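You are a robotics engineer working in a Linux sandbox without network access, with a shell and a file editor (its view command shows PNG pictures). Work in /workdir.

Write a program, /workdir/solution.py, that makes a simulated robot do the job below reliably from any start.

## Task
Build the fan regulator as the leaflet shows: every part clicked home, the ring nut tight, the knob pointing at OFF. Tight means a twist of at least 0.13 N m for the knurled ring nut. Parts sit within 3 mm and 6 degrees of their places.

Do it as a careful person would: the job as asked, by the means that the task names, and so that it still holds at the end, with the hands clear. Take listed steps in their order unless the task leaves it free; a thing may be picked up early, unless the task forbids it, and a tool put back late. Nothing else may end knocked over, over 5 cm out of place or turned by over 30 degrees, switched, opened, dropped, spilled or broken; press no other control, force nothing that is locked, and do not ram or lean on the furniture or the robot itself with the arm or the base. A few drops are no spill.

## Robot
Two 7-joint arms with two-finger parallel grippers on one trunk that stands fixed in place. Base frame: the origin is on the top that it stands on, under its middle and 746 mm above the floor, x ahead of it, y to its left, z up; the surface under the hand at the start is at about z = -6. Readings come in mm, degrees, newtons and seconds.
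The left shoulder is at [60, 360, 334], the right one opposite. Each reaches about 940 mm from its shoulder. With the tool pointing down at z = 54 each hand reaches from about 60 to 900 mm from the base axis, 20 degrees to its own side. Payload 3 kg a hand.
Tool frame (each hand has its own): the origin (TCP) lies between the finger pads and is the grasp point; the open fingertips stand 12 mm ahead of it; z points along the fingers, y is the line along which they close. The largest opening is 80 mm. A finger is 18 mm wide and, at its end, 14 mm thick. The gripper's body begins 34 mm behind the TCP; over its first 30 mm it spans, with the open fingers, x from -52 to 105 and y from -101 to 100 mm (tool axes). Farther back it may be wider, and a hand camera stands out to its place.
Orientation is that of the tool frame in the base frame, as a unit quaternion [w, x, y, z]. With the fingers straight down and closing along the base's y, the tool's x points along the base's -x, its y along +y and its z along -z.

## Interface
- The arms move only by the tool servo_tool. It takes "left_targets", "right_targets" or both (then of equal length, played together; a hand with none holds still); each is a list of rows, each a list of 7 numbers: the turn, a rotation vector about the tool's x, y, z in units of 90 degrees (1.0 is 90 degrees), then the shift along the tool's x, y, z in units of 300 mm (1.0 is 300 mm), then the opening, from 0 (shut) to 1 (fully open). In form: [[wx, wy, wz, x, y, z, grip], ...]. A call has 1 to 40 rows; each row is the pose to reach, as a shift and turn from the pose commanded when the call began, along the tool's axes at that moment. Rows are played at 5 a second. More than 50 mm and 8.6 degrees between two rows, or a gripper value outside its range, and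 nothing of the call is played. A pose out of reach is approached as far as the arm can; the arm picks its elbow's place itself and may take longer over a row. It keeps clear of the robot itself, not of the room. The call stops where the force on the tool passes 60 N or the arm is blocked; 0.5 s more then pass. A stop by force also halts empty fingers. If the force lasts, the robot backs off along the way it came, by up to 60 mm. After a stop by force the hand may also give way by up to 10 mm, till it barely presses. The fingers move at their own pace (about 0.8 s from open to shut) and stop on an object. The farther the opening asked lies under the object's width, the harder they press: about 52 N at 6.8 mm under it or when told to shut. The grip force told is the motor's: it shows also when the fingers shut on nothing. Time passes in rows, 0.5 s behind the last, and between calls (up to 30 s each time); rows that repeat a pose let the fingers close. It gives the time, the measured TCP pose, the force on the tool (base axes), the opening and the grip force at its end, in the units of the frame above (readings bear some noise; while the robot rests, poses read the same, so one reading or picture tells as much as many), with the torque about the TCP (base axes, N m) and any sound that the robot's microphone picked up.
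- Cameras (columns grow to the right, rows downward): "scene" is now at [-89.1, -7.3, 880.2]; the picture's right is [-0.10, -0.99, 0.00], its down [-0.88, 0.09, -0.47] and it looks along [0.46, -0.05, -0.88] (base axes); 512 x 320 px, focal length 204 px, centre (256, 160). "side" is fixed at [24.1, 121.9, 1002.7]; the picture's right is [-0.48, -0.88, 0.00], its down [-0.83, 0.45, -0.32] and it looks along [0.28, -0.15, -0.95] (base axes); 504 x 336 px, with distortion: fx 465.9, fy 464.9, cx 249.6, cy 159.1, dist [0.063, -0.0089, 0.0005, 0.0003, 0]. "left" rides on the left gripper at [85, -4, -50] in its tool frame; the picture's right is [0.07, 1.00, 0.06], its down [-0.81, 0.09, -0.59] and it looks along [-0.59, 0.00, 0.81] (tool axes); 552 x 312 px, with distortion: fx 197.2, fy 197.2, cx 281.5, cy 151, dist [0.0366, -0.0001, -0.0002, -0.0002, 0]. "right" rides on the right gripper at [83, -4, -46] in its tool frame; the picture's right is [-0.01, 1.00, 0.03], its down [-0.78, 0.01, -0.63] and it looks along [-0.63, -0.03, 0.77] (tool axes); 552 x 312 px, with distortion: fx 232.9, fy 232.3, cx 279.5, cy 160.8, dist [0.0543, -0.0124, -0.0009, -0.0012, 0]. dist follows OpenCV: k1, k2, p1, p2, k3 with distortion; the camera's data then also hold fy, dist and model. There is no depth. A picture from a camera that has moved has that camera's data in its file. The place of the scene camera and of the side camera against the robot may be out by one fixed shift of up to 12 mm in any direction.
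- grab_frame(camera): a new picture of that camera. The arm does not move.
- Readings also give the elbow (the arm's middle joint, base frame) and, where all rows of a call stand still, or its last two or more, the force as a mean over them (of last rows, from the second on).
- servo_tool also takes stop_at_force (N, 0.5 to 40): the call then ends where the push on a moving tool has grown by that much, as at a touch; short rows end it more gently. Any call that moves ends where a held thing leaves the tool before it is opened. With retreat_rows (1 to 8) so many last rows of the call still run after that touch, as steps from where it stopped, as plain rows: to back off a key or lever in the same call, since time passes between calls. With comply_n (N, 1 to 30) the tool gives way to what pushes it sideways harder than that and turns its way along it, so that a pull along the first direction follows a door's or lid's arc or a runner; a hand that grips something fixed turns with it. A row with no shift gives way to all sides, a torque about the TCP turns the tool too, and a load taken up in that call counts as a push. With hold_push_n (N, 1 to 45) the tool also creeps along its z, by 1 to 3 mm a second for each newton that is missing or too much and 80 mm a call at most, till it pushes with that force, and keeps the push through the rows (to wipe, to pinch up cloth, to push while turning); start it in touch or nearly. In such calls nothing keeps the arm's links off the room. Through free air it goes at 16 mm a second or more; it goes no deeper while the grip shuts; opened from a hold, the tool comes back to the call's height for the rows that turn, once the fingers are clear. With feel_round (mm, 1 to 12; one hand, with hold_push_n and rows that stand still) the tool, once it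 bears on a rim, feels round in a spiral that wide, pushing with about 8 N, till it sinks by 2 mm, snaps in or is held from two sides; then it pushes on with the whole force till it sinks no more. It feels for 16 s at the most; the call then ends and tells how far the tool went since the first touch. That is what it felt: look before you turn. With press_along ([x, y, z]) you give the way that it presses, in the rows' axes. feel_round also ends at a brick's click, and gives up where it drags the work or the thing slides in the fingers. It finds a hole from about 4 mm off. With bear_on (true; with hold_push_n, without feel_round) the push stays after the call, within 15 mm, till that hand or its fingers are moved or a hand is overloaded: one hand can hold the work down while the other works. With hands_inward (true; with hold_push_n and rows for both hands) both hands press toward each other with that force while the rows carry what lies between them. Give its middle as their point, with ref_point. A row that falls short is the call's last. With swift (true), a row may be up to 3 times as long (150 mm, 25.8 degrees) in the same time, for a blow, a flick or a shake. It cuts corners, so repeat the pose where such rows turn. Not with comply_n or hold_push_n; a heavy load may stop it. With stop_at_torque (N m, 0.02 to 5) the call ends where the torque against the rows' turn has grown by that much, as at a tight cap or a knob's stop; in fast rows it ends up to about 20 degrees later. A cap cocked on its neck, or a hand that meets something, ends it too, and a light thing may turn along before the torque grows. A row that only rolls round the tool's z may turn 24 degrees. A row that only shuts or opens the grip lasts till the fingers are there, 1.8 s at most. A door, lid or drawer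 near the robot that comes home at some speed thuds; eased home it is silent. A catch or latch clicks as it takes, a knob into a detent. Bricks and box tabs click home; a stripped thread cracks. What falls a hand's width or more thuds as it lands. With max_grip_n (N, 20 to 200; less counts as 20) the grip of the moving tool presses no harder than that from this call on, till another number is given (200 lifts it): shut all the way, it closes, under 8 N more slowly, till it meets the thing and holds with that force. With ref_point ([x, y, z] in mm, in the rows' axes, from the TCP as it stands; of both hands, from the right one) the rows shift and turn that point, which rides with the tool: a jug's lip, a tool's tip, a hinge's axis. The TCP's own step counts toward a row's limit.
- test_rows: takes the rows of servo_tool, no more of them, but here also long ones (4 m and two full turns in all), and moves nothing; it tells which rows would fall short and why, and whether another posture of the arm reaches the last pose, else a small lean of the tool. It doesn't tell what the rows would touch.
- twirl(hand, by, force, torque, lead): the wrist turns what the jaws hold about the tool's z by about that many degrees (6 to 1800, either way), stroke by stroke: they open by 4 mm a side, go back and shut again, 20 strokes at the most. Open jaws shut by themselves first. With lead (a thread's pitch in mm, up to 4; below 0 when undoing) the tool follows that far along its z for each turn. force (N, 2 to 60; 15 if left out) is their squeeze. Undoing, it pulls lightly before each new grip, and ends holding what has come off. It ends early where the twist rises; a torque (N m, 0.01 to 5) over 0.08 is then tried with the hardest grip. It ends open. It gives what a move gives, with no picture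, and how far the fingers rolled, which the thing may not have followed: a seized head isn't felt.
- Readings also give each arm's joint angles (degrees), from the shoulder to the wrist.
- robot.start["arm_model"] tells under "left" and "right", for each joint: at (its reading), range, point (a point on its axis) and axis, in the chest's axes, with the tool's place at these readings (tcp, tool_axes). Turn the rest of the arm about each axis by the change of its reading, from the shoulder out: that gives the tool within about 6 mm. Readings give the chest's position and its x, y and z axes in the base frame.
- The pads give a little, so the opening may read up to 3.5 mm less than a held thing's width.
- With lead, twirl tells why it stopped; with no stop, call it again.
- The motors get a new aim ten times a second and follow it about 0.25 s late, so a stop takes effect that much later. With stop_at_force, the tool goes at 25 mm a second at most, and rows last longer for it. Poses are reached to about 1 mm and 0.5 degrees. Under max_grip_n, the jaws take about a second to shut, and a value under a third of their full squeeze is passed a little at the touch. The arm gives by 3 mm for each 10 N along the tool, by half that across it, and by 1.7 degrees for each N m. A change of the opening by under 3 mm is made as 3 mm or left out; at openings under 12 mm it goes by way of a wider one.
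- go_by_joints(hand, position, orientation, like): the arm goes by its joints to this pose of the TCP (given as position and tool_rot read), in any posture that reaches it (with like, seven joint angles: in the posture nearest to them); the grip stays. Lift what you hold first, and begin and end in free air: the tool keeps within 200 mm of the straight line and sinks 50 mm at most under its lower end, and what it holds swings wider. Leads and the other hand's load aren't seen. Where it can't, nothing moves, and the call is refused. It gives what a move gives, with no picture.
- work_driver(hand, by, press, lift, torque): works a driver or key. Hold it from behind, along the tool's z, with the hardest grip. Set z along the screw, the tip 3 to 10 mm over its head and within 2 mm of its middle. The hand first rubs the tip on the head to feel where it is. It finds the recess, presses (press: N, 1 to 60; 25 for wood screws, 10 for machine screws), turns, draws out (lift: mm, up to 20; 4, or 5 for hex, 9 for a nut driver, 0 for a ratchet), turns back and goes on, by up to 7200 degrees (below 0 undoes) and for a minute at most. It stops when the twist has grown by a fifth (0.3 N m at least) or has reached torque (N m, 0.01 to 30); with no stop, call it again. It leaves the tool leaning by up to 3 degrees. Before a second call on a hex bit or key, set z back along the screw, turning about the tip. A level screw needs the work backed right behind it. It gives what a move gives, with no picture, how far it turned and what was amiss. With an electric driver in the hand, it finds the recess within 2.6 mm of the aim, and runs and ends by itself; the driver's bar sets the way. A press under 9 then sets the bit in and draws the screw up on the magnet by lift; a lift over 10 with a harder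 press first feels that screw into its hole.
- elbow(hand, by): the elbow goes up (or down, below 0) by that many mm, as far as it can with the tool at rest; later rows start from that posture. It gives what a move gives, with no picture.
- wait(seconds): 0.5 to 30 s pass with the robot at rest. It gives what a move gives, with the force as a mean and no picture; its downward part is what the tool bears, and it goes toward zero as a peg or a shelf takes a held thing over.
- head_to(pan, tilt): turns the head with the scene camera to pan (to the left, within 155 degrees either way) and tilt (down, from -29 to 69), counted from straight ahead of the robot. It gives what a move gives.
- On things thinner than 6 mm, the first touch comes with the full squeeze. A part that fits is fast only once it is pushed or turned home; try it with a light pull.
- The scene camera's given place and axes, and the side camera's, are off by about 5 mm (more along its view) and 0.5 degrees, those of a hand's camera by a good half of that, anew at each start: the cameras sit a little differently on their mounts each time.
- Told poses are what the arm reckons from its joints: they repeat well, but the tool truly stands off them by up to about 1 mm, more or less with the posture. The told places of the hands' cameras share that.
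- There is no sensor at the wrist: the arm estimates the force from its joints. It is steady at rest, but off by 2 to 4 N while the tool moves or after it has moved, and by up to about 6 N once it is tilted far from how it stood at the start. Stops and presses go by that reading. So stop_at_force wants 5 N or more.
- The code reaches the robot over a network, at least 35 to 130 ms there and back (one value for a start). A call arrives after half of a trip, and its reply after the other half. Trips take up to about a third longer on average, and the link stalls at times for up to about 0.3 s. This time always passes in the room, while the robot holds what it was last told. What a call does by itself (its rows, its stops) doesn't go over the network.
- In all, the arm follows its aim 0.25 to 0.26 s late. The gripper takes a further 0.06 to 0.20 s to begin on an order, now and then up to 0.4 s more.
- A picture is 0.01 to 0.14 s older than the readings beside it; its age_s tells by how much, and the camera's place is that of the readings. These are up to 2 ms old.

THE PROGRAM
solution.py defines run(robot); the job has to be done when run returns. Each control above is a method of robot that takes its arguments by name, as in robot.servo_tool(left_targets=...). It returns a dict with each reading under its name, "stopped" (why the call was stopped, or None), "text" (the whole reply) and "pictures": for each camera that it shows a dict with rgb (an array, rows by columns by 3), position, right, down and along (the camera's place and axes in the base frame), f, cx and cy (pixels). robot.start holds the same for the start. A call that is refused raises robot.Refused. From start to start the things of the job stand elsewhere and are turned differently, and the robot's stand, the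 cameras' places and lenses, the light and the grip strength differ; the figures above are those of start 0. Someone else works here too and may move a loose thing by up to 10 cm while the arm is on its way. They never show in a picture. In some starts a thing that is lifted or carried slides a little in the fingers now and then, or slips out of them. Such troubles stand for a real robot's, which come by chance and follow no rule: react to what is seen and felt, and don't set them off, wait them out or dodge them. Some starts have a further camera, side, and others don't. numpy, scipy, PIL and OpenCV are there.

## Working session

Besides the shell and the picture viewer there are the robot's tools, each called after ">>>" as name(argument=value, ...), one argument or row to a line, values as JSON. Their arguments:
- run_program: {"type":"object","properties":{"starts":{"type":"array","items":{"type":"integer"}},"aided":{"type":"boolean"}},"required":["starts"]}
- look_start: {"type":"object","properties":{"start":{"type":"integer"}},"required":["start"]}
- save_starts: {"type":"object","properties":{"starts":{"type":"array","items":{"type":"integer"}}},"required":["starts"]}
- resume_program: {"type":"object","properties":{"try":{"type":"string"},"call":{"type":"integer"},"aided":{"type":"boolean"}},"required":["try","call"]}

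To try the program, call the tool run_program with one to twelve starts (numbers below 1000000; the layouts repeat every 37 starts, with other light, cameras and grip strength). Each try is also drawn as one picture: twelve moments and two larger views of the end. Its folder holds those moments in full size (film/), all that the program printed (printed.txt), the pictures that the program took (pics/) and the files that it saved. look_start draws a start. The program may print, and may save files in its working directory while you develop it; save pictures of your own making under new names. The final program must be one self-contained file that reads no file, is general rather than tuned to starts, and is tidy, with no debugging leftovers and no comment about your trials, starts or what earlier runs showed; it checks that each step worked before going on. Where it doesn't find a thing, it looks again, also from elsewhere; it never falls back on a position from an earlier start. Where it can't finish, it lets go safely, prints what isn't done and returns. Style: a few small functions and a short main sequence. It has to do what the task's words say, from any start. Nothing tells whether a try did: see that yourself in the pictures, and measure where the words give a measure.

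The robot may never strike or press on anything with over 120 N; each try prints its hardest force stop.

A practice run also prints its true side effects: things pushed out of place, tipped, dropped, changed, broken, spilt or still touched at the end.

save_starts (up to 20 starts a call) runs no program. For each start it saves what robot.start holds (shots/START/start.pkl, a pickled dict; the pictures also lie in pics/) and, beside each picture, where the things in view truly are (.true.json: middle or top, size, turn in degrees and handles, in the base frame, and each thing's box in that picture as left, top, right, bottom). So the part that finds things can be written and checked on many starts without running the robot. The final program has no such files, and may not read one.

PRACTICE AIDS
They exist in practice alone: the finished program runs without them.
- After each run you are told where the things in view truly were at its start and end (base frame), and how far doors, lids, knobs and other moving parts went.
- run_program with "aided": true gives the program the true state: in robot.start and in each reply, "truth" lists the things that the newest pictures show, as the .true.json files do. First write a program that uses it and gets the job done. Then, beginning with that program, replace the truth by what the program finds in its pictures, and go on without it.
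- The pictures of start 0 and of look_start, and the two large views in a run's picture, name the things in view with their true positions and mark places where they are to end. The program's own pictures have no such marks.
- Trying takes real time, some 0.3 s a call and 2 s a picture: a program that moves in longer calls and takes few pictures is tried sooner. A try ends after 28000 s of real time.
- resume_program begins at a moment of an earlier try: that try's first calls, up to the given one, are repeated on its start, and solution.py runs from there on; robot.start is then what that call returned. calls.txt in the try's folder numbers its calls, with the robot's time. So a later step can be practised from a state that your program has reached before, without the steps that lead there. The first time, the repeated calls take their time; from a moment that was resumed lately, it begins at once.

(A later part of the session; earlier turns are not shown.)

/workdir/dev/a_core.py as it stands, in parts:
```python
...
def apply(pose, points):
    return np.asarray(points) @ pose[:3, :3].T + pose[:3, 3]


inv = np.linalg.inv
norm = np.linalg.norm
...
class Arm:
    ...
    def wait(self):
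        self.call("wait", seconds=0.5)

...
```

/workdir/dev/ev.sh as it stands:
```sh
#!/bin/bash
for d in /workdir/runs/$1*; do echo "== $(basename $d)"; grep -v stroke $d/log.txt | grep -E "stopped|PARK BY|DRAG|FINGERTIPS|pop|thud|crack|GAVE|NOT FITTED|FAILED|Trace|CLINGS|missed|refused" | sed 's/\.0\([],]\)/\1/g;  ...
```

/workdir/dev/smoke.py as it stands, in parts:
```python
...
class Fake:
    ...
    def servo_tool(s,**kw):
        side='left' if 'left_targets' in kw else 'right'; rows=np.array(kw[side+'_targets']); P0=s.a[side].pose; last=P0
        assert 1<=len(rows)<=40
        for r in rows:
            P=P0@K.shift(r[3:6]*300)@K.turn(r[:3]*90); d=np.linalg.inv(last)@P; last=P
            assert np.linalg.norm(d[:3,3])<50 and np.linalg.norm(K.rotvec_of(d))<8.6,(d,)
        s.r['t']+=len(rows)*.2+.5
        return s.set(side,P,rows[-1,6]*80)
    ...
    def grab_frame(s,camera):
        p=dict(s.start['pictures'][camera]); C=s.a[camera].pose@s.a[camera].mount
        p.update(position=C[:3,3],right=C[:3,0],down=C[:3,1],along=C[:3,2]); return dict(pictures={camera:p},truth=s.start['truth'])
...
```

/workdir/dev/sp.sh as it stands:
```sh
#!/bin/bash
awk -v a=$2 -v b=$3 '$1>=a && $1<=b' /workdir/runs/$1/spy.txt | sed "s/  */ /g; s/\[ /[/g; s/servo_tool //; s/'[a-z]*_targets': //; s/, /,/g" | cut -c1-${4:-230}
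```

```bash
cd /workdir/dev; ./ev.sh 060 30; for s in 1017 1026 1033 6; do echo "=== $s"; cat ../runs/060_start$s/log.txt | sed -n '/^ring nut/,/^knob/p' | grep -E "stroke|twirl|press|inspect" | sed 's/\.0\([],]\)/\1/g; s/  */ /g; s/\[ /[/g' | cut -c1-130; done
```

```text
== 060_start1017
 stopped stopped in row 23 (left hand): the held thing left the tool[415. 184.3 115.4] [6.6 3. 19.4 152.3 -2.8 31.9 -1.3]
 FAILED the part slipped out t220 call 130
 DRAG right [11.65 43.47 0. ] [-0.55 0.9 -6.42] [2.2 -1.4 4.9] 37
 DRAG right [0. 45. 0.] [0.73 0.68 -6.21] [-0.4 0. 4.8] 42
 DRAG left [31.82 31.82 0. ] [-0.26 -0.36 -4.82] [-0.3 1.6 1.8] 47
 stopped stopped in row 1 (left hand): the held thing left the tool[288. -113.6 75.3] [52. 23.2 11.3 131.9 -10.7 25.5 -17.9]
 FAILED the part slipped out t493 call 293
 twirl 80.0 [0.16 -0.02 0.2 ] [-2.1 0. -1. ] 31.7 pop snap pop snap 186 None
 twirl 22.0 t rose to the torque asked for [0.46 0.08 -0.1 ] [-0.8 -0.9 -0.8] 24.5 pop snap pop snap 188 None
 twirl 22.0 t rose to the torque asked for [0.26 -0.12 0.1 ] [-1.3 -0.4 -1.5] 24.5 pop snap pop snap 189 None
 inspect 190 q0.70/0.70 [0.3 -0.3 1. ] [0.3 0.4 0.5] pop snap pop snap @[380.8 121.6 54.1] tilt 1
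 FINGERTIPS rotary switch
 FINGERTIPS dial plate
== 060_start1026
 FAILED the part did not come up with the hand t912 call 602
 twirl 22.0 t rose to the torque asked for [0.13 0.25 -0.12] [-0.9 -0.3 -1.2] -25.0 pop snap pop snap 163 None
 twirl 22.0 t rose to the torque asked for [-0.07 0.35 -0.22] [-0.8 0.1 -0.9] -23.7 pop snap pop snap 164 None
 inspect 165 q0.62/0.62 [-0.1 -0. 0.7] [-0.3 0.1 -0.9] pop snap pop snap @[354.5 162.3 52.6] tilt 0
 FINGERTIPS rotary switch
 FINGERTIPS dial plate
== 060_start1033
 FAILED the rotary switch is not where it seemed to be t219 call 142
 stopped stopped in row 31 (left hand): the held thing left the tool[411. -9.7 119.6] [16. 16.4 26.8 136.7 38. 28.6 -108.5]
 FAILED the part slipped out t417 call 267
 stopped stopped in row 12 (right hand): the held thing left the tool[393.8 44.7 91.5] [49.1 20.4 1.2 132.2 -0.9 27.7 -107.4]
 FAILED the part slipped out t1282 call 863
 stopped stopped in row 35 (left hand): the held thing left the tool[301.3 -59.1 120.4] [18.9 22.5 27.5 130.8 47.9 55.4 38.5]
 FAILED the part slipped out t1365 call 927 thud
 touch [-0.4 0.3 -0. ] [1. 0.2 1.7] thud 182 @[369.2 103.6 48.6] tilt 0
 press 59.8/6 59.8/18 59.7/23 thud
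 inspect 183 q0.69/0.69 [-0.4 0.4 -1. ] [2.4 0.4 -0.2] thud @[368.9 104.3 47.5] tilt 2
 twirl 11.0 t rose to the torque asked for [0.38 -0.3 0.13] [0. -0.2 -1. ] 10.7 pop snap 201 None
 twirl 2.0 t rose to the torque asked for [0.28 -0.6 -0.37] [-0.1 -0.3 0.3] 10.5 pop snap 202 None
 inspect 203 q0.90/0.67 [-0. 0.1 0.5] [-0.4 0.1 2.6] pop snap @[369.7 102.2 54.6] tilt 0
 FINGERTIPS rotary switch
 FINGERTIPS dial plate
 NOT FITTED UNSEATED
== 060_start1036
 inspect 50 q0.82/0.81 [0.2 0.4 0.6] [-0.1 0.6 -0.3] snap pop @[354.9 -28.3 25.4] tilt 1
 FINGERTIPS circuit board
 FINGERTIPS rotary switch
 FINGERTIPS small capacitor
== 060_start1037
 FAILED the part did not come up with the hand t860 call 555
 stopped stopped in row 6 (right hand): the held thing left the tool[349.4 -40.4 106.1] [37.3 7.3 10. 150.5 -2.6 22.3 -53.8]
 FAILED the part slipped out t1222 call 791
 twirl 22.0 t rose to the torque asked for [0.4 0.43 -0.09] [1. -1. 0.7] 31.0 pop snap 176 None
 twirl 22.0 t rose to the torque asked for [0.5 -0.07 -0.19] [0.4 -0.6 1.5] 30.8 pop snap 177 None
 inspect 178 q0.86/0.86 [0.2 -0.3 0.3] [0.1 -0.4 1. ] pop snap @[357.9 -90.1 53.3] tilt 0
 FINGERTIPS rotary switch
 FINGERTIPS dial plate
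== 060_start6
 FAILED the small capacitor is not where it seemed to be t345 call 222
 PARK BY JOINTS right [477.2 -15.4 236.8] [69.1 17.1 -35.7 112. 21.6 72.8 23.2]
 PARK BY JOINTS right [319.6 182.4 104.3] [92. 31.8 -27.9 115.1 22.7 38.8 79.5]
 twirl 80.0 [-0.3 -0.12 -0.57] [-0.8 0.9 -0.4] -11.1 pop snap 148 None
 twirl 20.0 t rose to the torque asked for [0.3 -0.22 0.03] [-1.5 1.7 0.1] 0.5 pop snap 150 None
 twirl 19.0 t rose to the torque asked for [0.6 0.18 0.13] [-1.8 -0.3 0.7] 1.2 pop snap 151 None
 inspect 152 q0.71/0.72 [-0.1 0.3 0.5] [-0.4 0.2 1.5] pop snap @[308.9 182. 49.3] tilt 0
 FINGERTIPS rotary switch
 FINGERTIPS dial plate
=== 1017
 stroke [0.56 -0.32 -0.96] [-1.6 0.4 13.8] 20.2 [7.2 25. -20. -135.5] pop 176 None
 stroke [-0.04 -0.12 -3.03] [0.6 0.7 6.5] 20.2 [5.8 25.9 -22.5 -133.9] pop snap 177 None
 stroke [-0.14 -0.02 -1.89] [-1.8 1.5 3.6] 20.2 [2.9 28.3 -24.4 -132.3] pop snap 178 None
 stroke [0.06 -0.32 -2.05] [-1. -1.4 6. ] 20.2 [0.3 30.5 -26.6 -130.7] pop snap 179 None
 stroke [0.06 -0.62 -0.31] [-4.3 1.8 5.6] 21.3 [-0.6 31.3 -27.6 -129.9] pop snap 180 None
 stroke [0.16 0.08 -1.18] [-0.7 1.5 8.8] 20.2 [-2.2 32.4 -28.9 -129. ] pop snap 181 None
 stroke [0.56 -0.02 -2.84] [-2.9 2.7 5.8] 20.4 [-1.1 31.1 -29.5 -128.8] pop snap 182 None
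 stroke [0.86 -0.12 -3. ] [-3.6 -1.4 6.2] 20.2 [-1.7 31.5 -31.3 -127.3] pop snap 183 None
 stroke [0.26 -0.12 -1.46] [0.3 -0.7 5.5] 21.3 [-2.8 32.3 -32.7 -125.8] pop snap 184 None
 stroke [0.16 0.08 -1.9 ] [-1.3 0.2 3. ] 20.2 [-3.4 32.9 -32.7 -126.3] pop snap pop 185 None
 twirl 80.0 [0.16 -0.02 0.2 ] [-2.1 0. -1. ] 31.7 pop snap pop snap 186 None
 stroke [0.56 -0.82 -1.8 ] [-0.3 0.5 2.6] 21.0 [-8.7 37.3 -37.9 -122.6] pop snap pop snap 187 None
 twirl 22.0 t rose to the torque asked for [0.46 0.08 -0.1 ] [-0.8 -0.9 -0.8] 24.5 pop snap pop snap 188 None
 twirl 22.0 t rose to the torque asked for [0.26 -0.12 0.1 ] [-1.3 -0.4 -1.5] 24.5 pop snap pop snap 189 None
 inspect 190 q0.70/0.70 [0.3 -0.3 1. ] [0.3 0.4 0.5] pop snap pop snap @[380.8 121.6 54.1] tilt 1
 press 83.1/6 83.2/46 83.1/51 NO CLICK
 press 61.9/6 61.8/16 61.8/22 NO CLICK
=== 1026
 stroke [-0.17 0.75 -0.79] [-3.1 0.3 7.6] 19.6 [102.2 -42.4 44.1 31.7] pop 153 None
 stroke [0.23 0.45 -0.87] [-1.6 0.4 4. ] 20.3 [102.1 -42.3 43.9 31.8] pop snap pop 154 None
 stroke [0.23 0.55 -0.45] [-1.7 0.2 3.7] 20.7 [102.2 -42.4 44.1 31.8] pop snap pop snap 155 None
 stroke [0.33 0.05 -0.53] [0.8 -0.2 4.3] 19.6 [102.2 -42.3 44.3 31.6] pop snap pop snap 156 None
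 stroke [0.43 0.75 -0.91] [-0.9 -2.2 6.6] 20.5 [101.8 -41.9 43.8 32.2] pop snap pop snap 157 None
 stroke [0.33 0.45 -0.98] [-2.7 -1.5 5.7] 19.6 [101.9 -42. 44.2 31.8] pop snap pop snap 158 None
 stroke [0.23 0.15 -0.76] [-0.5 -0.8 2.8] 20.7 [101.7 -41.7 43.8 32. ] pop snap pop snap 159 None
 stroke [0.43 0.05 -0.84] [0.8 -0.4 4.7] 19.6 [101.6 -41.7 44.3 31.7] pop snap pop snap 160 None
 stroke [0.53 -0.05 -0.92] [-1.1 -1.9 11. ] 20.3 [101.2 -41.3 44.1 31.8] pop snap pop snap 161 None
 stroke [0.73 0.55 -0.72] [-2.5 2.6 4.9] 20.5 [100.4 -40.4 43.6 32. ] pop snap pop snap 162 None
 twirl 22.0 t rose to the torque asked for [0.13 0.25 -0.12] [-0.9 -0.3 -1.2] -25.0 pop snap pop snap 163 None
 twirl 22.0 t rose to the torque asked for [-0.07 0.35 -0.22] [-0.8 0.1 -0.9] -23.7 pop snap pop snap 164 None
 inspect 165 q0.62/0.62 [-0.1 -0. 0.7] [-0.3 0.1 -0.9] pop snap pop snap @[354.5 162.3 52.6] tilt 0
 press 81.3/4 81.0/47 81.0/54 NO CLICK
 press 60.5/4 60.4/16 60.4/22 NO CLICK
=== 1033
 stroke [-0.02 0.3 -0.55] [-1.8 3.3 6.5] 19.4 [20.9 16.3 -11.1 -142.1] pop 191 None
 stroke [0.78 -0.3 0.06] [-1.6 2.8 10.8] 20.4 [18.7 18. -14.2 -139.8] pop snap 192 None
 stroke [0.78 -0.5 -0.43] [2. -0.8 3.7] 20.6 [17.1 19.2 -15.4 -138.9] pop snap 193 None
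 stroke [0.08 -0.1 -0.11] [0.9 -1.1 4.7] 19.4 [16.1 20.1 -16.5 -138.1] pop snap 194 None
 stroke [0.48 -0.2 -0.3 ] [0.2 1. 8.3] 20.4 [14.7 21. -18.4 -136.9] pop snap 195 None
 stroke [0.58 -0.2 -0.08] [-0.6 -1.7 6.1] 20.6 [13.7 21.9 -18.7 -136.2] pop snap 196 None
 stroke [1.38 -0.5 0.03] [1.6 1.5 9.8] 19.4 [11.2 24.1 -20.1 -135.4] pop snap 197 None
 stroke [0.78 -0.1 -0.16] [-1.3 -1.3 8.4] 20.5 [11.1 23.9 -21.6 -134. ] pop snap 198 None
 stroke [0.68 -0.3 -0.34] [-1.2 2. 6.7] 20.5 [9.6 25.2 -22.6 -133.4] pop snap 199 None
 stroke [0.88 -0.4 -0.57] [0.5 3.2 4.3] 19.7 [9.6 25.1 -23.7 -132. ] pop snap 200 None
 twirl 11.0 t rose to the torque asked for [0.38 -0.3 0.13] [0. -0.2 -1. ] 10.7 pop snap 201 None
 twirl 2.0 t rose to the torque asked for [0.28 -0.6 -0.37] [-0.1 -0.3 0.3] 10.5 pop snap 202 None
 inspect 203 q0.90/0.67 [-0. 0.1 0.5] [-0.4 0.1 2.6] pop snap @[369.7 102.2 54.6] tilt 0
 press 83.6/6 83.2/48 83.2/56 NO CLICK
 press 63.0/6 62.9/14 62.9/20 NO CLICK
=== 6
 stroke [-0.1 0.48 -0.35] [-3.1 -0.9 6.5] 20.8 [94.9 -29.1 29.7 40.1] pop 138 None
 stroke [0.1 0.38 -0.43] [0.9 -0.5 7.1] 19.8 [93.9 -28.1 28.8 40.9] pop snap 139 None
 stroke [0.6 0.48 0.09] [0.4 2.1 4.9] 20.3 [93.8 -28.1 28.8 40.8] pop snap 140 None
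 stroke [0.9 0.48 -0.59] [-0.8 0.9 3.4] 20.8 [94. -28.2 29.5 40.4] pop snap 141 None
 stroke [1.5 0.18 -0.27] [-0.3 -0.5 6.5] 19.6 [93.3 -27.7 29.1 40.6] pop snap 142 None
 stroke [1.5 0.28 -0.26] [-0.7 0.7 4.5] 20.5 [92.7 -26.9 28. 41.2] pop snap 143 None
 stroke [1.7 0.18 0.06] [0.6 -1. 5.4] 20.7 [92.9 -27.2 28.3 41.5] pop snap 144 None
 stroke [0.7 0.28 -0.52] [0. 1.7 3.6] 19.5 [92.3 -26.5 28. 41.6] pop snap 145 None
 stroke [0.9 0.38 -0.8 ] [0.8 0.6 5.2] 20.5 [92.6 -26.9 28.9 40.8] pop snap 146 None
 stroke [0.7 0.18 -0.47] [-0.1 0.4 4.3] 20.7 [92.7 -26.9 28.9 40.6] pop snap 147 None
 twirl 80.0 [-0.3 -0.12 -0.57] [-0.8 0.9 -0.4] -11.1 pop snap 148 None
 stroke [-0. -0.02 -1.07] [0.4 1. 3.3] 20.3 [81.2 -15.4 16.2 49.2] pop snap 149 None
 twirl 20.0 t rose to the torque asked for [0.3 -0.22 0.03] [-1.5 1.7 0.1] 0.5 pop snap 150 None
 twirl 19.0 t rose to the torque asked for [0.6 0.18 0.13] [-1.8 -0.3 0.7] 1.2 pop snap 151 None
 inspect 152 q0.71/0.72 [-0.1 0.3 0.5] [-0.4 0.2 1.5] pop snap @[308.9 182. 49.3] tilt 0
 press 78.3/5 78.1/48 78.1/54 NO CLICK
 press 57.9/6 57.8/15 57.7/22 NO CLICK
```

```bash
cd /workdir/dev && grep -n "'max_grip_n': 20}" ../runs/060_start6/spy.txt | head -3 | cut -c1-150; grep -E "^calibrated" ../runs/060_start6/log.txt; sed -n '/^ring nut/,/stroke/p' ../runs/060_start6/log.txt | cut -c1-200; cat x_nut.py | head -42; for d in ../runs/056_* ../runs/060_*; do echo $d $(grep -E "^calibrated" $d/log.txt | sed 's/.*q0\.[0-9]* //; s/\] .*/]/') $(sed -n '/^ring nut/,/stroke/p' $d/log.txt | grep -E "FINAL|touch" | sed 's/.*picked \([a-z]*\).*/\1/; s/.*@//' | tail -2) $(sed -n '/^ring nut/,/^knob/p' $d/log.txt | grep inspect | grep -o pop | wc -l) $(sed -n '/^rotary switch/,/^small cap/p' $d/log.txt | grep -E "  press" | tail -1 | awk '{print $(NF-1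)}'); done
```

```text
505:808 t1266 servo_tool r {'right_targets': 1, 'max_grip_n': 20} [308.1, 182.1, 68.9] [-0.6, 0.8, -0.4] [-0.14, -0.17, -0.24] 20.8 20.4 [49, 33, 16, 
512:815 t1276 servo_tool r {'right_targets': 1, 'max_grip_n': 20} [308.8, 182.1, 68.3] [-0.7, 1.3, 0.1] [-0.23, -0.28, -0.23] 20.8 20.3 [54, 32, 11, 1
521:825 t1295 servo_tool r {'right_targets': 1, 'max_grip_n': 20} [308.8, 182.1, 67.5] [-1.9, 1.4, -1.2] [-0.19, -0.22, -0.27] 19.9 20.4 [54, 33, 11, 
calibrated left 10 q0.65 [309.   181.8    5.73] 0.936 [ 5.23 -0.26 -4.84] {}
calibrated right 9 q0.63 [308.3  181.92   5.24] 0.937 [ 2.23  1.2  -4.05] {}
ring nut t1148 call 740
   ELBOW 80 right [ 92.   31.8 -27.9 115.1  22.7  38.8  79.5] [ 432.85 -294.44  731.77] [ 10.   -12.29   0.    69.26   0.   123.03  10.  ] [ 70. -19. -40.  69. -15. 125.  23.]
   ELBOW 80 right [ 92.   31.8 -27.9 115.1  22.7  38.8  79.5] [ 432.85 -294.44  731.77] [ 10.   -12.29   0.    69.26   0.   123.03  10.  ] [ 73. -19. -41.  69. -15. 125.  24.]
   ELBOW 80 right [ 92.   31.8 -27.9 115.1  22.7  38.8  79.5] [ 432.85 -294.44  731.77] [ 10.   -12.29   0.    69.26   0.   123.03  10.  ] [ 75. -20. -42.  69. -16. 125.  25.]
   ELBOW 80 right [ 92.   31.8 -27.9 115.1  22.7  38.8  79.5] [ 432.85 -294.44  731.77] [ 10.   -12.29   0.    69.26   0.   123.03  10.  ] [ 70. -19. -40.  69. -14. 125.  23.]
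   ELBOW 160 right [ 92.   31.8 -27.9 115.1  22.7  38.8  79.5] [ 432.85 -294.44  731.77] [ 10.   -12.29   0.    69.26   0.   123.03  10.  ] [ 70. -19. -40.  69. -15. 125.  23.]
   ELBOW 160 right [ 92.   31.8 -27.9 115.1  22.7  38.8  79.5] [ 432.85 -294.44  731.77] [ 10.   -12.29   0.    69.26   0.   123.03  10.  ] [ 73. -19. -41.  69. -15. 125.  24.]
   ELBOW 160 right [ 92.   31.8 -27.9 115.1  22.7  38.8  79.5] [ 432.85 -294.44  731.77] [ 10.   -12.29   0.    69.26   0.   123.03  10.  ] [ 75. -20. -42.  69. -16. 125.  25.]
   ELBOW 160 right [ 92.   31.8 -27.9 115.1  22.7  38.8  79.5] [ 432.85 -294.44  731.77] [ 10.   -12.29   0.    69.26   0.   123.03  10.  ] [ 70. -19. -40.  69. -14. 125.  23.]
   PARK BY JOINTS right [319.6 182.4 104.3] [ 92.   31.8 -27.9 115.1  22.7  38.8  79.5]
   untwist right [ 98.  13. -36. 110.   8.  60.  89.] UNWIND ODD [ 31.8  -2.6 -20.3  48.6  -1.  133.7  10.7]
 locate ['l130', 'l132'] q0.71 a0.91 @[176.9 -98.3  -2. ] tilt 0
 picked left tilt 0->0 cost -3.5  w 20.6/22.1 t1193 call 761
   untwist left [ 50. -14. -28.  69.  -8. 124.  18.] 
 locate ['r133', 'r135'] q0.86 a0.97 @[329.1  33.8   8.7] tilt 0
 picked right tilt 0->-0 cost -7.5 FINAL w 19.8/22.1 t1252 call 794
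  load 136 q0.45/0.45 [0.   0.04 0.1 ] [0. 0. 0.] @[309.4 183.6  80.4] tilt 0
  host 1 q0.90/0.90 [-0.5 -0.3] [-0.2]
  touch [-0.2  0.6 13.6] [-1.3 -0.1  0.8] 137 @[309.5 182.9  48.8] tilt 0
  stroke  [-0.1   0.48 -0.35] [-3.1 -0.9  6.5] 20.8 [ 94.9 -29.1  29.7  40.1] pop 138 None
import numpy as np
from scipy.spatial.transform import Rotation as Ro
f=open('log.txt','w')
def log(*a): print(*a,file=f,flush=True)
S={}
def pose(r):
    w,x,y,z=r['left_tool_rot']; return np.array(r['left_position']),Ro.from_quat([x,y,z,w])
def go(robot,p,R,step,grip=0,**kw):
    p0,R0=pose(S['r']); d=R0.inv().apply(p-p0); w=(R0.inv()*R).as_rotvec(degrees=True)
    n=int(max(np.linalg.norm(d)/step,np.linalg.norm(w)/8))+1
    S['r']=r=robot.servo_tool(left_targets=[[*(w*(k+1)/n/90),*(d*(k+1)/n/300),grip] for k in range(n)],**kw); return r
def run(robot):
    S['r']=robot.start; top,R0=pose(robot.start); rng=np.random.default_rng(0); Z=np.array([0,0,1.])
    top=top-10*Z-[0.4,0.2,0]
    for k in range(32):
        step,grip=[(2.4,200),(0.6,200),(5,200),(1.2,200)][k%4]
        if k%4==0: yaw=rng.uniform(-60,100); off=np.r_[rng.uniform(-.7,.7,2),0]
        R=R0*Ro.from_rotvec([0,0,yaw],degrees=True)
        go(robot,top+off,R,5,max_grip_n=grip); go(robot,top+off,R,5)
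        if abs(S['r']['left_joint angles'][2])>25: S['r']=robot.elbow(hand='left',by=100); go(robot,top+off,R,5)
        r=go(robot,top+off-15*Z,R,step,stop_at_force=6); h=r.get('heard'); out=[k,step,grip,round(yaw),np.round(r['left_position']-top,1),r['left_contact_force'],r['left_grip_force'],r['left_width'],h]
        if h:
            r=go(robot,pose(r)[0]+3*Z,R,1.5); out+=['lift',r['left_position'][2],r.get('heard')]
            for _ in range(8):
                r=go(robot,pose(r)[0]-2.5*Z,R,1.5)
                if r.get('heard') or r['left_contact_force'][2]>40: break
            out+=['press',r['left_contact_force'][2],r['left_position'][2],r.get('heard')]
            for _ in range(3):
                if r['left_contact_force'][2]>6: r=go(robot,pose(r)[0]+0.3*(r['left_contact_force'][2]-3)*Z,R,2)
        S['r']=r=robot.twirl(hand='left',by=-720,lead=-1.4,force=30); out+=['undo',r.get('fingers rolled'),(r['stopped'] or '')[:20],r.get('heard'),r['left_width']]
        log(*out)
        for _ in range(3):
            if 'come off' not in (r['stopped'] or ''):
                S['r']=r=robot.twirl(hand='left',by=-720,lead=-1.4,force=30); log('  again',r.get('fingers rolled'),(r['stopped'] or '')[:20],r.get('heard'),r['left_width'])
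        low=pose(r); r=go(robot,top,pose(r)[1],3); r.get('heard') and log('  rise',r['heard'])
        for _ in range(3):
            if r['left_width']<15:
                log('  lost',r['stopped'],r.get('heard')); go(robot,top,low[1],3,grip=0.5); go(robot,top,low[1],3,grip=0.5); go(robot,top-8*Z,low[1],3,grip=0.5); S['r']=r=robot.twirl(hand='left',by=-720,lead=-1.4,force=30); r=go(robot,top,pose(r)[1],3)
        if k%4==3:
            r=robot.grab_frame(camera='left'); log('   ',[(t['name'][-6:],t['centre'],t['yaw'],t['tilt']) for t in r['truth'] if t['name'] in('knurled ring nut','rotary switch')])
../runs/056_start1017 [380.49 122.15 8.79] [380.57 121.95 8.75] 0
../runs/056_start1019 [322.79 141.86 9.17] [322.59 141.51 8.35] left [323.5 143.2 55.4] tilt 0 0 45.8/49
../runs/056_start1026 [354.89 161.2 7.24] [354.26 161.83 7.35] right [355.2 162.9 50.9] tilt 0 3 press
../runs/056_start1028 [305.88 62.98 5.56] [306.31 62.98 6.4 ] left [306.9 63.4 50.6] tilt 0 0 42.2/17
../runs/056_start1029 [335.21 36. 6.78] [335.48 36.32 6.81] left [335.5 36.6 50.6] tilt 0 0 40.0/18
../runs/056_start1030 [342.3 -23.19 6.93] [342.25 -23.03 5.86] left [342.7 -23.5 51.8] tilt 0 0 press
../runs/056_start1031 [329.89 -76.88 7.81] [330.44 -77.34 8.1 ] left [330.5 -77.9 52.6] tilt 0 0 42.0/45
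../runs/056_start1032 [342.53 5.57 6.72] [342.46 5.46 5.71] left [343.4 6.6 50.3] tilt 0 0 39.5/16
../runs/056_start1033 [369.64 102.59 10.93] [369.77 102.75 10.82] left [369.4 103.3 54.2] tilt 0 4 press
../runs/056_start1034 [364.04 -8.2 4.1 ] [363.88 -9. 4.51] left [365. -7.4 49.5] tilt 0 0 42.1/12
../runs/056_start1035 [346.43 27.89 3.93] [345.32 28.46 3.08] right [346.6 29.5 48.8] tilt 0 0 40.2/45
../runs/056_start6 [309.01 181.83 5.16] [308.31 181.86 5.11] right [309.4 182.9 48.6] tilt 0 1 press
../runs/060_start1017 [380.44 122.22 8.57] [380.61 122.08 8.38] left [381.4 122.9 53.1] tilt 0 2 press
../runs/060_start1026 [354.79 161.38 7.16] [354.47 161.65 8.25] right [355.1 162.9 51.9] tilt 0 2 press
../runs/060_start1033 [369.52 102.5 10.94] [369.61 102.81 10.79] left [369.3 103.5 54.2] tilt 0 1 press
../runs/060_start1036 [351.58 -6.78 4.99] [351.84 -6.77 4.67] left [352.8 -7.3 47.8] tilt 0 0 37.1/24
../runs/060_start1037 [357.5 -90.03 9.01] [357.57 -90.42 9.5 ] left [358.3 -89.7 52.9] tilt 0 1 42.1/26
../runs/060_start6 [309. 181.8 5.73] [308.3 181.92 5.24] right [309.5 182.9 48.8] tilt 0 1 38.6/5
```

```bash
cd /workdir/dev && ./sp.sh 060_start6 796 828 200; cat > ../solution.py <<'EOF'
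import numpy as np
def run(robot):
    for k in range(14):
        r=robot.servo_tool(right_targets=[[0,0,7.5*j/90,0,0,0.03*j/300,0] for j in (1,2)])
        print(k,r['right_position'],r['right_contact_force'],r['right_moment'],r['right_width'],r['right_grip_force'],r.get('heard'))
        if k in(0,13) or r.get('heard'):
            t=robot.grab_frame(camera='right')['truth']; print('   ',[(x['name'][-6:],x['centre'],x['yaw'],x['tilt']) for x in t if x['name'] in('knurled ring nut','rotary switch','regulator cover')])
EOF
```

```text
797 t1256 r {7} [309.5,183.8,90.8] [-1.5,0.6,-1.4] [-0.13,-0.37,-0.19] 19.8 34.4 [61,29,4,117,-4,34,2] 
799 t1257 r {1,'stop_at_force': 8} [309.3,183.7,87.7] [-1.8,0.5,-0.4] [-0.13,-0.37,0.01] 19.8 35.1 [61,30,4,116,-4,34,2] 
800 t1258 r {1} [309.9,182.7,87.7] [-1.8,0.7,-0.7] [-0.15,-0.33,-0.06] 19.8 35.4 [61,30,4,117,-4,34,2] 
801 t1258 r {1} [309.0,183.8,87.4] [-2.3,0.6,-0.7] [-0.18,-0.45,-0.1] 19.8 35.1 [61,30,4,116,-4,34,3] 
802 t1259 r {1} [309.6,183.2,87.8] [-2.0,0.5,-1.1] [-0.17,-0.48,-0.16] 19.8 34.5 [61,30,4,117,-4,34,3] 
803 t1261 r {6,'stop_at_force': 6} [310.5,183.6,73.1] [-1.3,-0.1,0.8] [0.01,-0.29,-0.01] 19.8 35.2 [61,32,5,116,-4,32,2] 
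805 t1262 r {1,'max_grip_n': 200} [310.4,183.6,73.1] [-1.3,0.0,0.9] [0.02,-0.28,-0.01] 31.8 0.1 [61,32,5,116,-4,32,2] 
806 t1264 r {11} [310.5,183.6,73.0] [-1.2,0.7,-0.4] [-0.1,-0.19,-0.1] 31.8 0.0 [49,33,16,116,-16,33,-49] 
807 t1265 r {1,'stop_at_force': 8} [308.5,181.6,68.5] [-0.7,1.4,0.4] [-0.14,-0.08,-0.08] 31.8 0.0 [48,33,16,116,-16,33,-49] 
808 t1266 r {1,'max_grip_n': 20} [308.1,182.1,68.9] [-0.6,0.8,-0.4] [-0.14,-0.17,-0.24] 20.8 20.4 [49,33,16,116,-16,33,-49] 
809 t1267 r {1,'max_grip_n': 200} [308.1,182.1,68.9] [-0.8,0.8,-0.5] [-0.14,-0.16,-0.22] 31.8 0.1 [49,33,16,116,-16,33,-49] 
810 t1271 r {14} [308.1,181.3,68.6] [-1.1,1.2,0.3] [-0.16,-0.15,-0.25] 31.8 0.0 [33,38,32,115,-33,37,-128] 
811 t1272 elbow r {'by': 150} [308.0,181.5,68.9] [-1.0,0.6,-0.9] [-0.06,-0.29,-0.14] 31.8 0.0 [54,32,11,116,-11,32,-143] 
812 t1273 r {1,'stop_at_force': 8} [308.0,181.3,67.3] [-1.0,0.9,-0.5] [-0.1,-0.31,-0.12] 31.8 0.1 [54,32,11,116,-11,32,-142] 
813 t1274 r {1} [308.6,182.8,68.6] [-1.3,0.7,-0.5] [-0.14,-0.33,-0.17] 31.8 0.0 [54,33,11,116,-11,32,-143] 
814 t1274 r {1} [308.2,181.7,68.4] [-1.0,1.0,-0.4] [-0.2,-0.21,-0.15] 31.8 0.0 [54,32,11,116,-11,32,-142] 
815 t1276 r {1,'max_grip_n': 20} [308.8,182.1,68.3] [-0.7,1.3,0.1] [-0.23,-0.28,-0.23] 20.8 20.3 [54,32,11,116,-11,32,-142] 
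816 t1282 r {30} [308.2,182.4,67.1] [-3.1,-0.9,6.5] [-0.06,-0.33,-0.16] 20.8 20.2 [95,37,-29,115,30,35,40] {'heard': 'pop'}
818 t1284 r {1,'max_grip_n': 200} [308.1,182.5,67.1] [-2.0,0.2,0.3] [-0.04,-0.32,-0.13] 31.8 0.1 [95,37,-29,115,30,35,40] {'heard': 'snap'}
819 t1290 r {30} [308.2,182.1,64.9] [-1.6,1.1,-0.2] [-0.21,-0.25,-0.27] 31.8 0.1 [54,33,11,116,-11,32,-142] 
820 t1291 r {1,'stop_at_force': 8} [307.8,182.0,67.6] [-1.7,1.5,-1.2] [-0.17,-0.19,-0.29] 31.8 0.0 [54,32,11,116,-11,32,-143] 
821 t1292 r {1} [307.7,182.0,67.6] [-2.0,1.1,-0.7] [-0.18,-0.24,-0.24] 31.8 0.1 [54,32,11,117,-11,32,-142] 
822 t1293 r {1} [307.7,182.0,67.6] [-2.0,1.1,-0.7] [-0.19,-0.24,-0.24] 31.8 0.0 [54,32,11,117,-11,32,-142] 
823 t1293 r {1} [309.2,181.3,67.5] [-2.0,1.9,-1.1] [-0.25,-0.2,-0.25] 31.8 0.1 [54,32,11,116,-11,32,-143] 
824 t1294 r {1} [308.9,182.2,67.6] [-2.0,1.4,-1.3] [-0.19,-0.23,-0.27] 31.8 0.1 [54,33,11,116,-11,32,-143] 
825 t1295 r {1,'max_grip_n': 20} [308.8,182.1,67.5] [-1.9,1.4,-1.2] [-0.19,-0.22,-0.27] 19.9 20.4 [54,33,11,116,-11,32,-143] 
826 t1302 r {30} [308.4,182.3,66.2] [0.9,-0.5,7.1] [-0.25,-0.19,-0.21] 19.8 20.3 [94,36,-28,115,29,35,41] 
828 t1303 r {1,'max_grip_n': 200} [308.4,182.3,66.2] [0.2,1.2,1.0] [-0.19,-0.19,-0.22] 31.8 0.0 [94,36,-28,115,29,35,41] 
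```

>>> resume_program(
  try="060_start6",
  call=815,
  aided=true,
)

```text
start 6: the program ran to its end; ended at 1289 s after 16 calls; force stops 0; side effects: fr nut is still touched; picture: runs/061_start6/film.png
truly, at the start (base frame, mm): dial plate middle [362.0, -90.0, 19.0], turned -165.0 degrees; circuit board middle [347.0, 386.0, 20.0], turned -72.0 degrees; rotary switch middle [238.0, 340.0, 18.0], turned 46.0 degrees; large capacitor middle [351.0, 501.0, 11.0], turned 39.0 degrees; medium capacitor middle [373.0, 270.0, 10.0], turned 173.0 degrees; small capacitor middle [378.0, 303.0, 9.0], turned -112.0 degrees; ceramic resistor middle [192.0, 11.0, 10.0], turned 173.0 degrees; regulator cover middle [361.0, 60.0, 22.0], turned 4.0 degrees; knurled ring nut middle [177.0, -98.0, -2.0], turned -88.0 degrees; regulator knob middle [149.0, 36.0, 3.0], turned 165.0 degrees; fan regulator leaflet middle [557.0, 176.0, 127.0], turned -91.0 degrees; regulator base middle [309.0, 181.0, 15.0], turned -89.0 degrees
truly, at the end (base frame, mm): dial plate middle [309.0, 182.0, 44.0], turned -89.0 degrees; circuit board middle [309.0, 182.0, 20.0], turned -89.0 degrees; rotary switch middle [309.0, 182.0, 43.0], turned -90.0 degrees; large capacitor middle [308.0, 207.0, 28.0], turned -89.0 degrees; medium capacitor middle [308.0, 224.0, 27.0], turned -89.0 degrees; small capacitor middle [309.0, 159.0, 26.0], turned -89.0 degrees; ceramic resistor middle [309.0, 148.0, 26.0], turned -89.0 degrees; regulator cover middle [309.0, 182.0, 29.0], turned -89.0 degrees; knurled ring nut middle [309.0, 182.0, 58.0], turned -84.0 degrees; regulator knob middle [149.0, 36.0, 3.0], turned 165.0 degrees; regulator base middle [309.0, 182.0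, 15.0], turned -89.0 degrees; regulator kit board middle [300.0, 182.0, 6.0], turned -89.0 degrees; fan regulator leaflet middle [557.0, 176.0, 127.0], turned -91.0 degrees
0 [308.4, 181.9, 68.1] [-1.3, 1.0, 0.5] [-0.12, -0.22, -0.17] 20.8 20.2 pop
    [('switch', [309.0, 182.0, 43.0], -89.0, 0), (' cover', [309.0, 182.0, 29.0], -89.0, 0), ('ng nut', [309.0, 182.0, 58.0], 111.0, 0)]
1 [308.8, 181.7, 68.0] [-1.6, 0.1, 0.3] [-0.08, -0.4, -0.12] 20.8 20.8 None
2 [308.4, 181.5, 67.9] [-1.6, 0.6, -0.1] [-0.22, -0.19, -0.19] 20.8 19.8 None
3 [308.5, 181.6, 67.7] [-0.5, 1.1, 0.9] [-0.07, 0.01, -0.22] 20.8 20.3 None
4 [308.5, 181.8, 67.7] [-1.0, 1.1, 0.4] [-0.14, -0.14, -0.19] 20.8 20.3 None
5 [308.1, 182.1, 67.7] [-0.6, -0.2, 0.5] [-0.12, -0.11, -0.17] 20.8 20.6 None
6 [308.1, 181.7, 67.6] [-1.4, 0.1, 0.5] [-0.1, -0.28, -0.06] 20.8 19.9 None
7 [308.1, 181.7, 67.5] [-0.1, 1.7, 0.6] [-0.25, -0.08, -0.11] 20.8 20.1 None
8 [308.1, 181.7, 67.4] [0.7, 1.5, 1.0] [-0.21, 0.03, -0.21] 20.8 20.7 None
9 [308.0, 181.4, 67.3] [-1.1, 1.7, 0.3] [-0.09, -0.13, -0.12] 20.8 20.0 None
10 [308.1, 181.4, 67.3] [-1.1, 1.8, 0.3] [-0.39, -0.17, -0.24] 20.8 20.6 None
11 [308.1, 181.4, 67.2] [-1.2, 0.8, 1.2] [0.0, -0.22, -0.18] 20.8 20.7 None
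12 [308.0, 181.6, 67.1] [-1.7, 0.7, 3.7] [-0.27, -0.28, -0.2] 20.8 20.9 None
13 [308.0, 181.7, 67.1] [-1.3, 0.4, 2.8] [-0.13, -0.05, -0.21] 20.8 20.1 None
    [('switch', [309.0, 182.0, 43.0], -90.0, 0), (' cover', [309.0, 182.0, 29.0], -89.0, 0), ('ng nut', [309.0, 182.0, 58.0], -84.0, 0)]
```

```bash
cd /workdir/dev; cat > xp.py <<'EOF'
import numpy as np
def show(k,r): print(k,r['right_position'],r['right_contact_force'],r['right_moment'],r['right_width'],r['right_grip_force'],r.get('heard'))
def tr(robot):
    t=robot.grab_frame(camera='right')['truth']; print('   ',[(x['name'][-6:],x['centre'],x['yaw'],x['tilt'],x['foot_top_z']) for x in t if x['name'] in('knurled ring nut','rotary switch')])
EOF
cat xp.py - > ../solution.py <<'EOF'
def run(robot):
    tr(robot); show('wait',robot.wait(seconds=1))
    for k in range(8):
        r=robot.servo_tool(right_targets=[[0,0,2/90,0,0,0,0]]); show(k,r)
        if r.get('heard'): tr(robot)
EOF
```

```text
(no output)
```

>>> resume_program(
  try="060_start6",
  call=815,
  aided=true,
)

```text
start 6: the program ran to its end; ended at 1283 s after 10 calls; force stops 0; side effects: fr nut is still touched; picture: runs/062_start6/film.png
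truly, at the start (base frame, mm): dial plate middle [362.0, -90.0, 19.0], turned -165.0 degrees; circuit board middle [347.0, 386.0, 20.0], turned -72.0 degrees; rotary switch middle [238.0, 340.0, 18.0], turned 46.0 degrees; large capacitor middle [351.0, 501.0, 11.0], turned 39.0 degrees; medium capacitor middle [373.0, 270.0, 10.0], turned 173.0 degrees; small capacitor middle [378.0, 303.0, 9.0], turned -112.0 degrees; ceramic resistor middle [192.0, 11.0, 10.0], turned 173.0 degrees; regulator cover middle [361.0, 60.0, 22.0], turned 4.0 degrees; knurled ring nut middle [177.0, -98.0, -2.0], turned -88.0 degrees; regulator knob middle [149.0, 36.0, 3.0], turned 165.0 degrees; fan regulator leaflet middle [557.0, 176.0, 127.0], turned -91.0 degrees; regulator base middle [309.0, 181.0, 15.0], turned -89.0 degrees
truly, at the end (base frame, mm): dial plate middle [309.0, 182.0, 44.0], turned -88.0 degrees; rotary switch middle [309.0, 182.0, 43.0], turned -89.0 degrees; regulator cover middle [309.0, 182.0, 29.0], turned -89.0 degrees; knurled ring nut middle [309.0, 182.0, 59.0], turned 110.0 degrees; regulator knob middle [149.0, 36.0, 3.0], turned 165.0 degrees; regulator base middle [309.0, 182.0, 15.0], turned -89.0 degrees; regulator kit board middle [300.0, 182.0, 6.0], turned -89.0 degrees; fan regulator leaflet middle [557.0, 176.0, 127.0], turned -91.0 degrees
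    [('switch', [309.0, 182.0, 43.0], -89.0, 0, [19.0, 67.0]), ('ng nut', [309.0, 182.0, 59.0], 126.0, 0, [55.0, 62.0])]
wait [308.8, 182.0, 68.2] [-0.5, 1.1, 0.3] [-0.24, -0.26, -0.23] 20.8 20.4 None
0 [308.8, 182.0, 68.2] [0.0, 0.3, 0.1] [-0.21, -0.09, -0.17] 20.8 20.8 None
1 [308.7, 182.0, 68.1] [-0.1, 0.6, 0.7] [-0.24, -0.12, -0.19] 20.8 19.8 None
2 [308.8, 181.9, 68.1] [-0.1, 1.1, 1.0] [-0.11, 0.01, -0.18] 20.8 19.8 None
3 [308.8, 181.9, 68.1] [-1.1, 1.2, 1.0] [-0.15, -0.06, -0.16] 20.8 19.6 None
4 [308.8, 181.9, 68.1] [-1.3, 1.1, 0.8] [-0.18, -0.14, -0.15] 20.8 20.7 None
5 [308.8, 181.9, 68.1] [-1.7, 0.9, 1.1] [-0.19, -0.18, -0.19] 20.8 20.3 None
6 [308.8, 181.9, 68.1] [-1.5, 0.7, 1.0] [-0.22, -0.24, -0.1] 20.8 20.1 None
7 [308.8, 181.8, 68.1] [-1.3, 0.9, 1.2] [-0.28, -0.27, -0.03] 20.8 20.3 None
```

```bash
cd /workdir/dev; cat xp.py - > ../solution.py <<'EOF'
def run(robot):
    r=robot.servo_tool(right_targets=[[0,0,j/90,0,0,0.004*j/300,0] for j in range(1,31)]); show('slow',r); tr(robot)
    for k in range(6):
        r=robot.servo_tool(right_targets=[[0,0,7.5*j/90,0,0,0.03*j/300,0] for j in (1,2,3,4)]); show(k,r)
        if r.get('heard'): tr(robot)
    tr(robot)
EOF
```

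```text
(no output)
```

>>> resume_program(
  try="060_start6",
  call=815,
  aided=true,
)

```text
start 6: the program ran to its end; ended at 1290 s after 9 calls; force stops 0; side effects: fr nut is still touched; picture: runs/063_start6/film.png
truly, at the start (base frame, mm): dial plate middle [362.0, -90.0, 19.0], turned -165.0 degrees; circuit board middle [347.0, 386.0, 20.0], turned -72.0 degrees; rotary switch middle [238.0, 340.0, 18.0], turned 46.0 degrees; large capacitor middle [351.0, 501.0, 11.0], turned 39.0 degrees; medium capacitor middle [373.0, 270.0, 10.0], turned 173.0 degrees; small capacitor middle [378.0, 303.0, 9.0], turned -112.0 degrees; ceramic resistor middle [192.0, 11.0, 10.0], turned 173.0 degrees; regulator cover middle [361.0, 60.0, 22.0], turned 4.0 degrees; knurled ring nut middle [177.0, -98.0, -2.0], turned -88.0 degrees; regulator knob middle [149.0, 36.0, 3.0], turned 165.0 degrees; fan regulator leaflet middle [557.0, 176.0, 127.0], turned -91.0 degrees; regulator base middle [309.0, 181.0, 15.0], turned -89.0 degrees
truly, at the end (base frame, mm): dial plate middle [310.0, 182.0, 44.0], turned -89.0 degrees; rotary switch middle [309.0, 182.0, 43.0], turned -89.0 degrees; regulator cover middle [309.0, 182.0, 29.0], turned -89.0 degrees; knurled ring nut middle [309.0, 182.0, 58.0], turned -84.0 degrees; regulator knob middle [149.0, 36.0, 3.0], turned 165.0 degrees; regulator base middle [309.0, 182.0, 15.0], turned -89.0 degrees; regulator kit board middle [300.0, 182.0, 6.0], turned -89.0 degrees; fan regulator leaflet middle [557.0, 176.0, 127.0], turned -91.0 degrees
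slow [308.8, 181.7, 68.0] [-2.2, 0.4, 0.1] [-0.09, -0.28, -0.14] 20.8 20.2 None
    [('switch', [309.0, 182.0, 43.0], -89.0, 0, [19.0, 67.0]), ('ng nut', [309.0, 182.0, 58.0], 96.0, 0, [55.0, 62.0])]
0 [308.9, 181.9, 67.9] [0.7, -1.1, 1.8] [-0.27, -0.15, -0.22] 20.8 20.8 None
1 [308.8, 181.6, 67.8] [-1.0, 0.8, 0.5] [-0.13, -0.17, -0.07] 20.8 19.8 None
2 [308.7, 181.7, 67.5] [-0.6, 1.9, 0.1] [-0.23, 0.01, -0.15] 20.8 20.3 None
3 [308.6, 181.7, 67.4] [-1.8, 0.7, 0.1] [-0.08, -0.18, -0.25] 20.8 20.3 None
4 [308.5, 181.8, 67.3] [-0.4, 1.0, -0.2] [-0.12, -0.08, -0.28] 20.8 20.6 None
5 [308.5, 182.0, 67.2] [-1.1, 0.6, -0.6] [-0.09, -0.1, -0.18] 20.8 19.9 None
    [('switch', [309.0, 182.0, 43.0], -89.0, 0, [19.0, 67.0]), ('ng nut', [309.0, 182.0, 58.0], -84.0, 0, [54.0, 61.0])]
```

```bash
cd /workdir/dev; cat xp.py - > ../solution.py <<'EOF'
def run(robot):
    s=(1-np.cos(np.linspace(0,np.pi,41)[1:]))/2
    r=robot.servo_tool(right_targets=[[0,0,210*j/90,0,0,(0.82*j+2.5)/300,0] for j in s]); show('sin',r); tr(robot)
EOF
```

```text
(no output)
```

>>> resume_program(
  try="060_start6",
  call=815,
  aided=true,
)

```text
start 6: the program ran to its end; ended at 1284 s after 2 calls; force stops 0; side effects: fr nut is still touched; picture: runs/064_start6/film.png
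truly, at the start (base frame, mm): dial plate middle [362.0, -90.0, 19.0], turned -165.0 degrees; circuit board middle [347.0, 386.0, 20.0], turned -72.0 degrees; rotary switch middle [238.0, 340.0, 18.0], turned 46.0 degrees; large capacitor middle [351.0, 501.0, 11.0], turned 39.0 degrees; medium capacitor middle [373.0, 270.0, 10.0], turned 173.0 degrees; small capacitor middle [378.0, 303.0, 9.0], turned -112.0 degrees; ceramic resistor middle [192.0, 11.0, 10.0], turned 173.0 degrees; regulator cover middle [361.0, 60.0, 22.0], turned 4.0 degrees; knurled ring nut middle [177.0, -98.0, -2.0], turned -88.0 degrees; regulator knob middle [149.0, 36.0, 3.0], turned 165.0 degrees; fan regulator leaflet middle [557.0, 176.0, 127.0], turned -91.0 degrees; regulator base middle [309.0, 181.0, 15.0], turned -89.0 degrees
truly, at the end (base frame, mm): dial plate middle [310.0, 183.0, 44.0], turned -88.0 degrees; rotary switch middle [309.0, 182.0, 43.0], turned -89.0 degrees; regulator cover middle [309.0, 182.0, 29.0], turned -89.0 degrees; knurled ring nut middle [309.0, 182.0, 58.0], turned -83.0 degrees; regulator knob middle [149.0, 36.0, 3.0], turned 165.0 degrees; regulator base middle [309.0, 182.0, 15.0], turned -89.0 degrees; regulator kit board middle [300.0, 182.0, 6.0], turned -89.0 degrees; fan regulator leaflet middle [557.0, 176.0, 127.0], turned -91.0 degrees
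sin [308.2, 182.3, 67.0] [0.1, -2.1, 8.6] [-0.3, 0.02, -0.18] 20.8 19.7 None
    [('switch', [309.0, 182.0, 43.0], -89.0, 0, [19.0, 67.0]), ('ng nut', [309.0, 182.0, 58.0], -83.0, 0, [54.0, 61.0])]
```

```bash
cd /workdir/dev; cat xp.py - > ../solution.py <<'EOF'
from scipy.spatial.transform import Rotation as Ro
def pose(r):
    w,x,y,z=r['right_tool_rot']; return np.array(r['right_position']),Ro.from_quat([x,y,z,w])
def run(robot):
    rng=np.random.default_rng(1); r=robot.start; p0=np.array([308.3,181.9,68.3])
    ease=(1-np.cos(np.linspace(0,np.pi,41)[1:]))/2; lin=np.linspace(0,1,29)[1:]
    def stroke(s,sign,pre,grip=0): return robot.servo_tool(right_targets=[[0,0,sign*210*j/90,0,0,(sign*0.82*j*(grip==0)+pre)/300,grip] for j in s])
    def grip(g,**k): return robot.servo_tool(right_targets=[[0]*6+[g]],**k)
    def to(r,p):
        for _ in range(3):
            q,R=pose(r)
            if np.linalg.norm(p-q)>0.5: r=robot.servo_tool(right_targets=[[0,0,0,*(0.7*R.inv().apply(p-q)/300),0.4]])
        return r
    for _ in range(2):
        stroke(ease,1,2.5); grip(0.4); r=stroke(lin,-1,-2.5,0.4); p0[2]-=0.82; to(r,p0); grip(0,max_grip_n=20)
    res={}
    for k in range(32):
        mode=k%4; s=[ease,lin][mode%2]; pre=[2.5,0.3][mode//2]
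        r=stroke(s,1,pre); h=r.get('heard'); r2=grip(0.4); res.setdefault(mode,[]).append(h); print(k,mode,h,r2.get('heard'),r['right_contact_force'],r['right_joint angles'][2])
        to(r2,p0-[0,0,0.82]); grip(0,max_grip_n=20); r=stroke(ease,-1,2.5); r2=grip(0.4); res.setdefault('back',[]).append(r.get('heard'))
        if mode==3: off=np.r_[rng.uniform(-1.1,1.1,2),0]
        elif k<3: off=np.zeros(3)
        if abs(r2['right_joint angles'][2])>25: r2=robot.elbow(hand='right',by=150)
        to(r2,p0+off); grip(0,max_grip_n=20)
    print(res)
EOF
```

```text
(no output)
```

>>> resume_program(
  try="060_start6",
  call=815,
)

```text
start 6: the program ran to its end; ended at 2131 s after 376 calls; force stops 0; side effects: fr nut is still touched; picture: runs/065_start6/film.png
truly, at the start (base frame, mm): dial plate middle [362.0, -90.0, 19.0], turned -165.0 degrees; circuit board middle [347.0, 386.0, 20.0], turned -72.0 degrees; rotary switch middle [238.0, 340.0, 18.0], turned 46.0 degrees; large capacitor middle [351.0, 501.0, 11.0], turned 39.0 degrees; medium capacitor middle [373.0, 270.0, 10.0], turned 173.0 degrees; small capacitor middle [378.0, 303.0, 9.0], turned -112.0 degrees; ceramic resistor middle [192.0, 11.0, 10.0], turned 173.0 degrees; regulator cover middle [361.0, 60.0, 22.0], turned 4.0 degrees; knurled ring nut middle [177.0, -98.0, -2.0], turned -88.0 degrees; regulator knob middle [149.0, 36.0, 3.0], turned 165.0 degrees; fan regulator leaflet middle [557.0, 176.0, 127.0], turned -91.0 degrees; regulator base middle [309.0, 181.0, 15.0], turned -89.0 degrees
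truly, at the end (base frame, mm): dial plate middle [309.0, 181.0, 44.0], turned -89.0 degrees; rotary switch middle [309.0, 182.0, 43.0], turned -89.0 degrees; regulator cover middle [309.0, 182.0, 29.0], turned -89.0 degrees; knurled ring nut middle [309.0, 182.0, 57.0], turned 57.0 degrees; regulator knob middle [149.0, 36.0, 3.0], turned 165.0 degrees; regulator base middle [309.0, 182.0, 15.0], turned -89.0 degrees; regulator kit board middle [300.0, 182.0, 6.0], turned -89.0 degrees; fan regulator leaflet middle [557.0, 176.0, 127.0], turned -91.0 degrees
0 0 None None [0.0, 0.1, 4.3] -29.2
1 1 None None [-2.8, -1.7, 3.7] -29.2
2 2 None None [-0.4, 0.7, 0.5] -26.7
3 3 None None [-0.3, -0.7, 1.8] -27.2
4 0 None None [-2.9, -0.7, 7.7] -25.0
5 1 None None [-2.5, -0.9, 4.5] -23.7
6 2 None None [-0.4, 1.3, 0.7] -22.3
7 3 None None [0.3, 1.7, 0.2] -21.3
8 0 None None [0.2, 0.2, 4.0] -20.4
9 1 None None [0.3, 0.1, 7.4] -18.1
10 2 None None [1.7, -1.0, 1.1] -17.0
11 3 None None [2.2, -1.4, 0.6] -16.1
12 0 None None [1.4, 1.9, 4.8] -15.6
13 1 None None [-0.3, 0.1, 4.1] -22.0
14 2 None None [0.9, 0.0, 0.7] -22.2
15 3 None None [1.1, 2.9, 0.4] -21.5
16 0 None None [-3.2, 0.4, 6.2] -20.7
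17 1 None None [-1.2, -0.1, 7.0] -20.8
18 2 None None [-0.4, -0.2, 0.8] -20.0
19 3 None None [-0.7, 3.5, 0.9] -19.7
20 0 None None [2.2, 3.5, 4.6] -17.4
21 1 None None [2.3, 4.8, 2.7] -16.9
22 2 None None [0.8, 3.9, 1.2] -15.4
23 3 None None [1.1, 2.5, 1.4] -22.1
24 0 None None [-1.4, -1.0, 4.7] -21.4
25 1 None None [-1.4, -2.1, 4.3] -20.8
26 2 None None [-1.2, 2.1, 1.2] -20.2
27 3 None None [0.3, 1.6, -0.4] -19.9
28 0 None None [-0.6, 0.7, 10.1] -19.0
29 1 None None [-0.1, 0.4, 7.4] -18.0
30 2 None None [2.3, 0.4, 0.5] -16.0
31 3 None None [0.0, 1.0, 5.5] -15.4
{0: [None, None, None, None, None, None, None, None], 'back': [None, None, None, None, None, None, None, None, None, None, None, None, None, None, None, None, None, None, None, None, None, None, None, None, None, None, None, None, None, None, None, None], 1: [None, None, None, None, None, None, None, None], 2: [None, None, None, None, None, None, None, None], 3: [None, None, None, None, None, None, None, None]}
```

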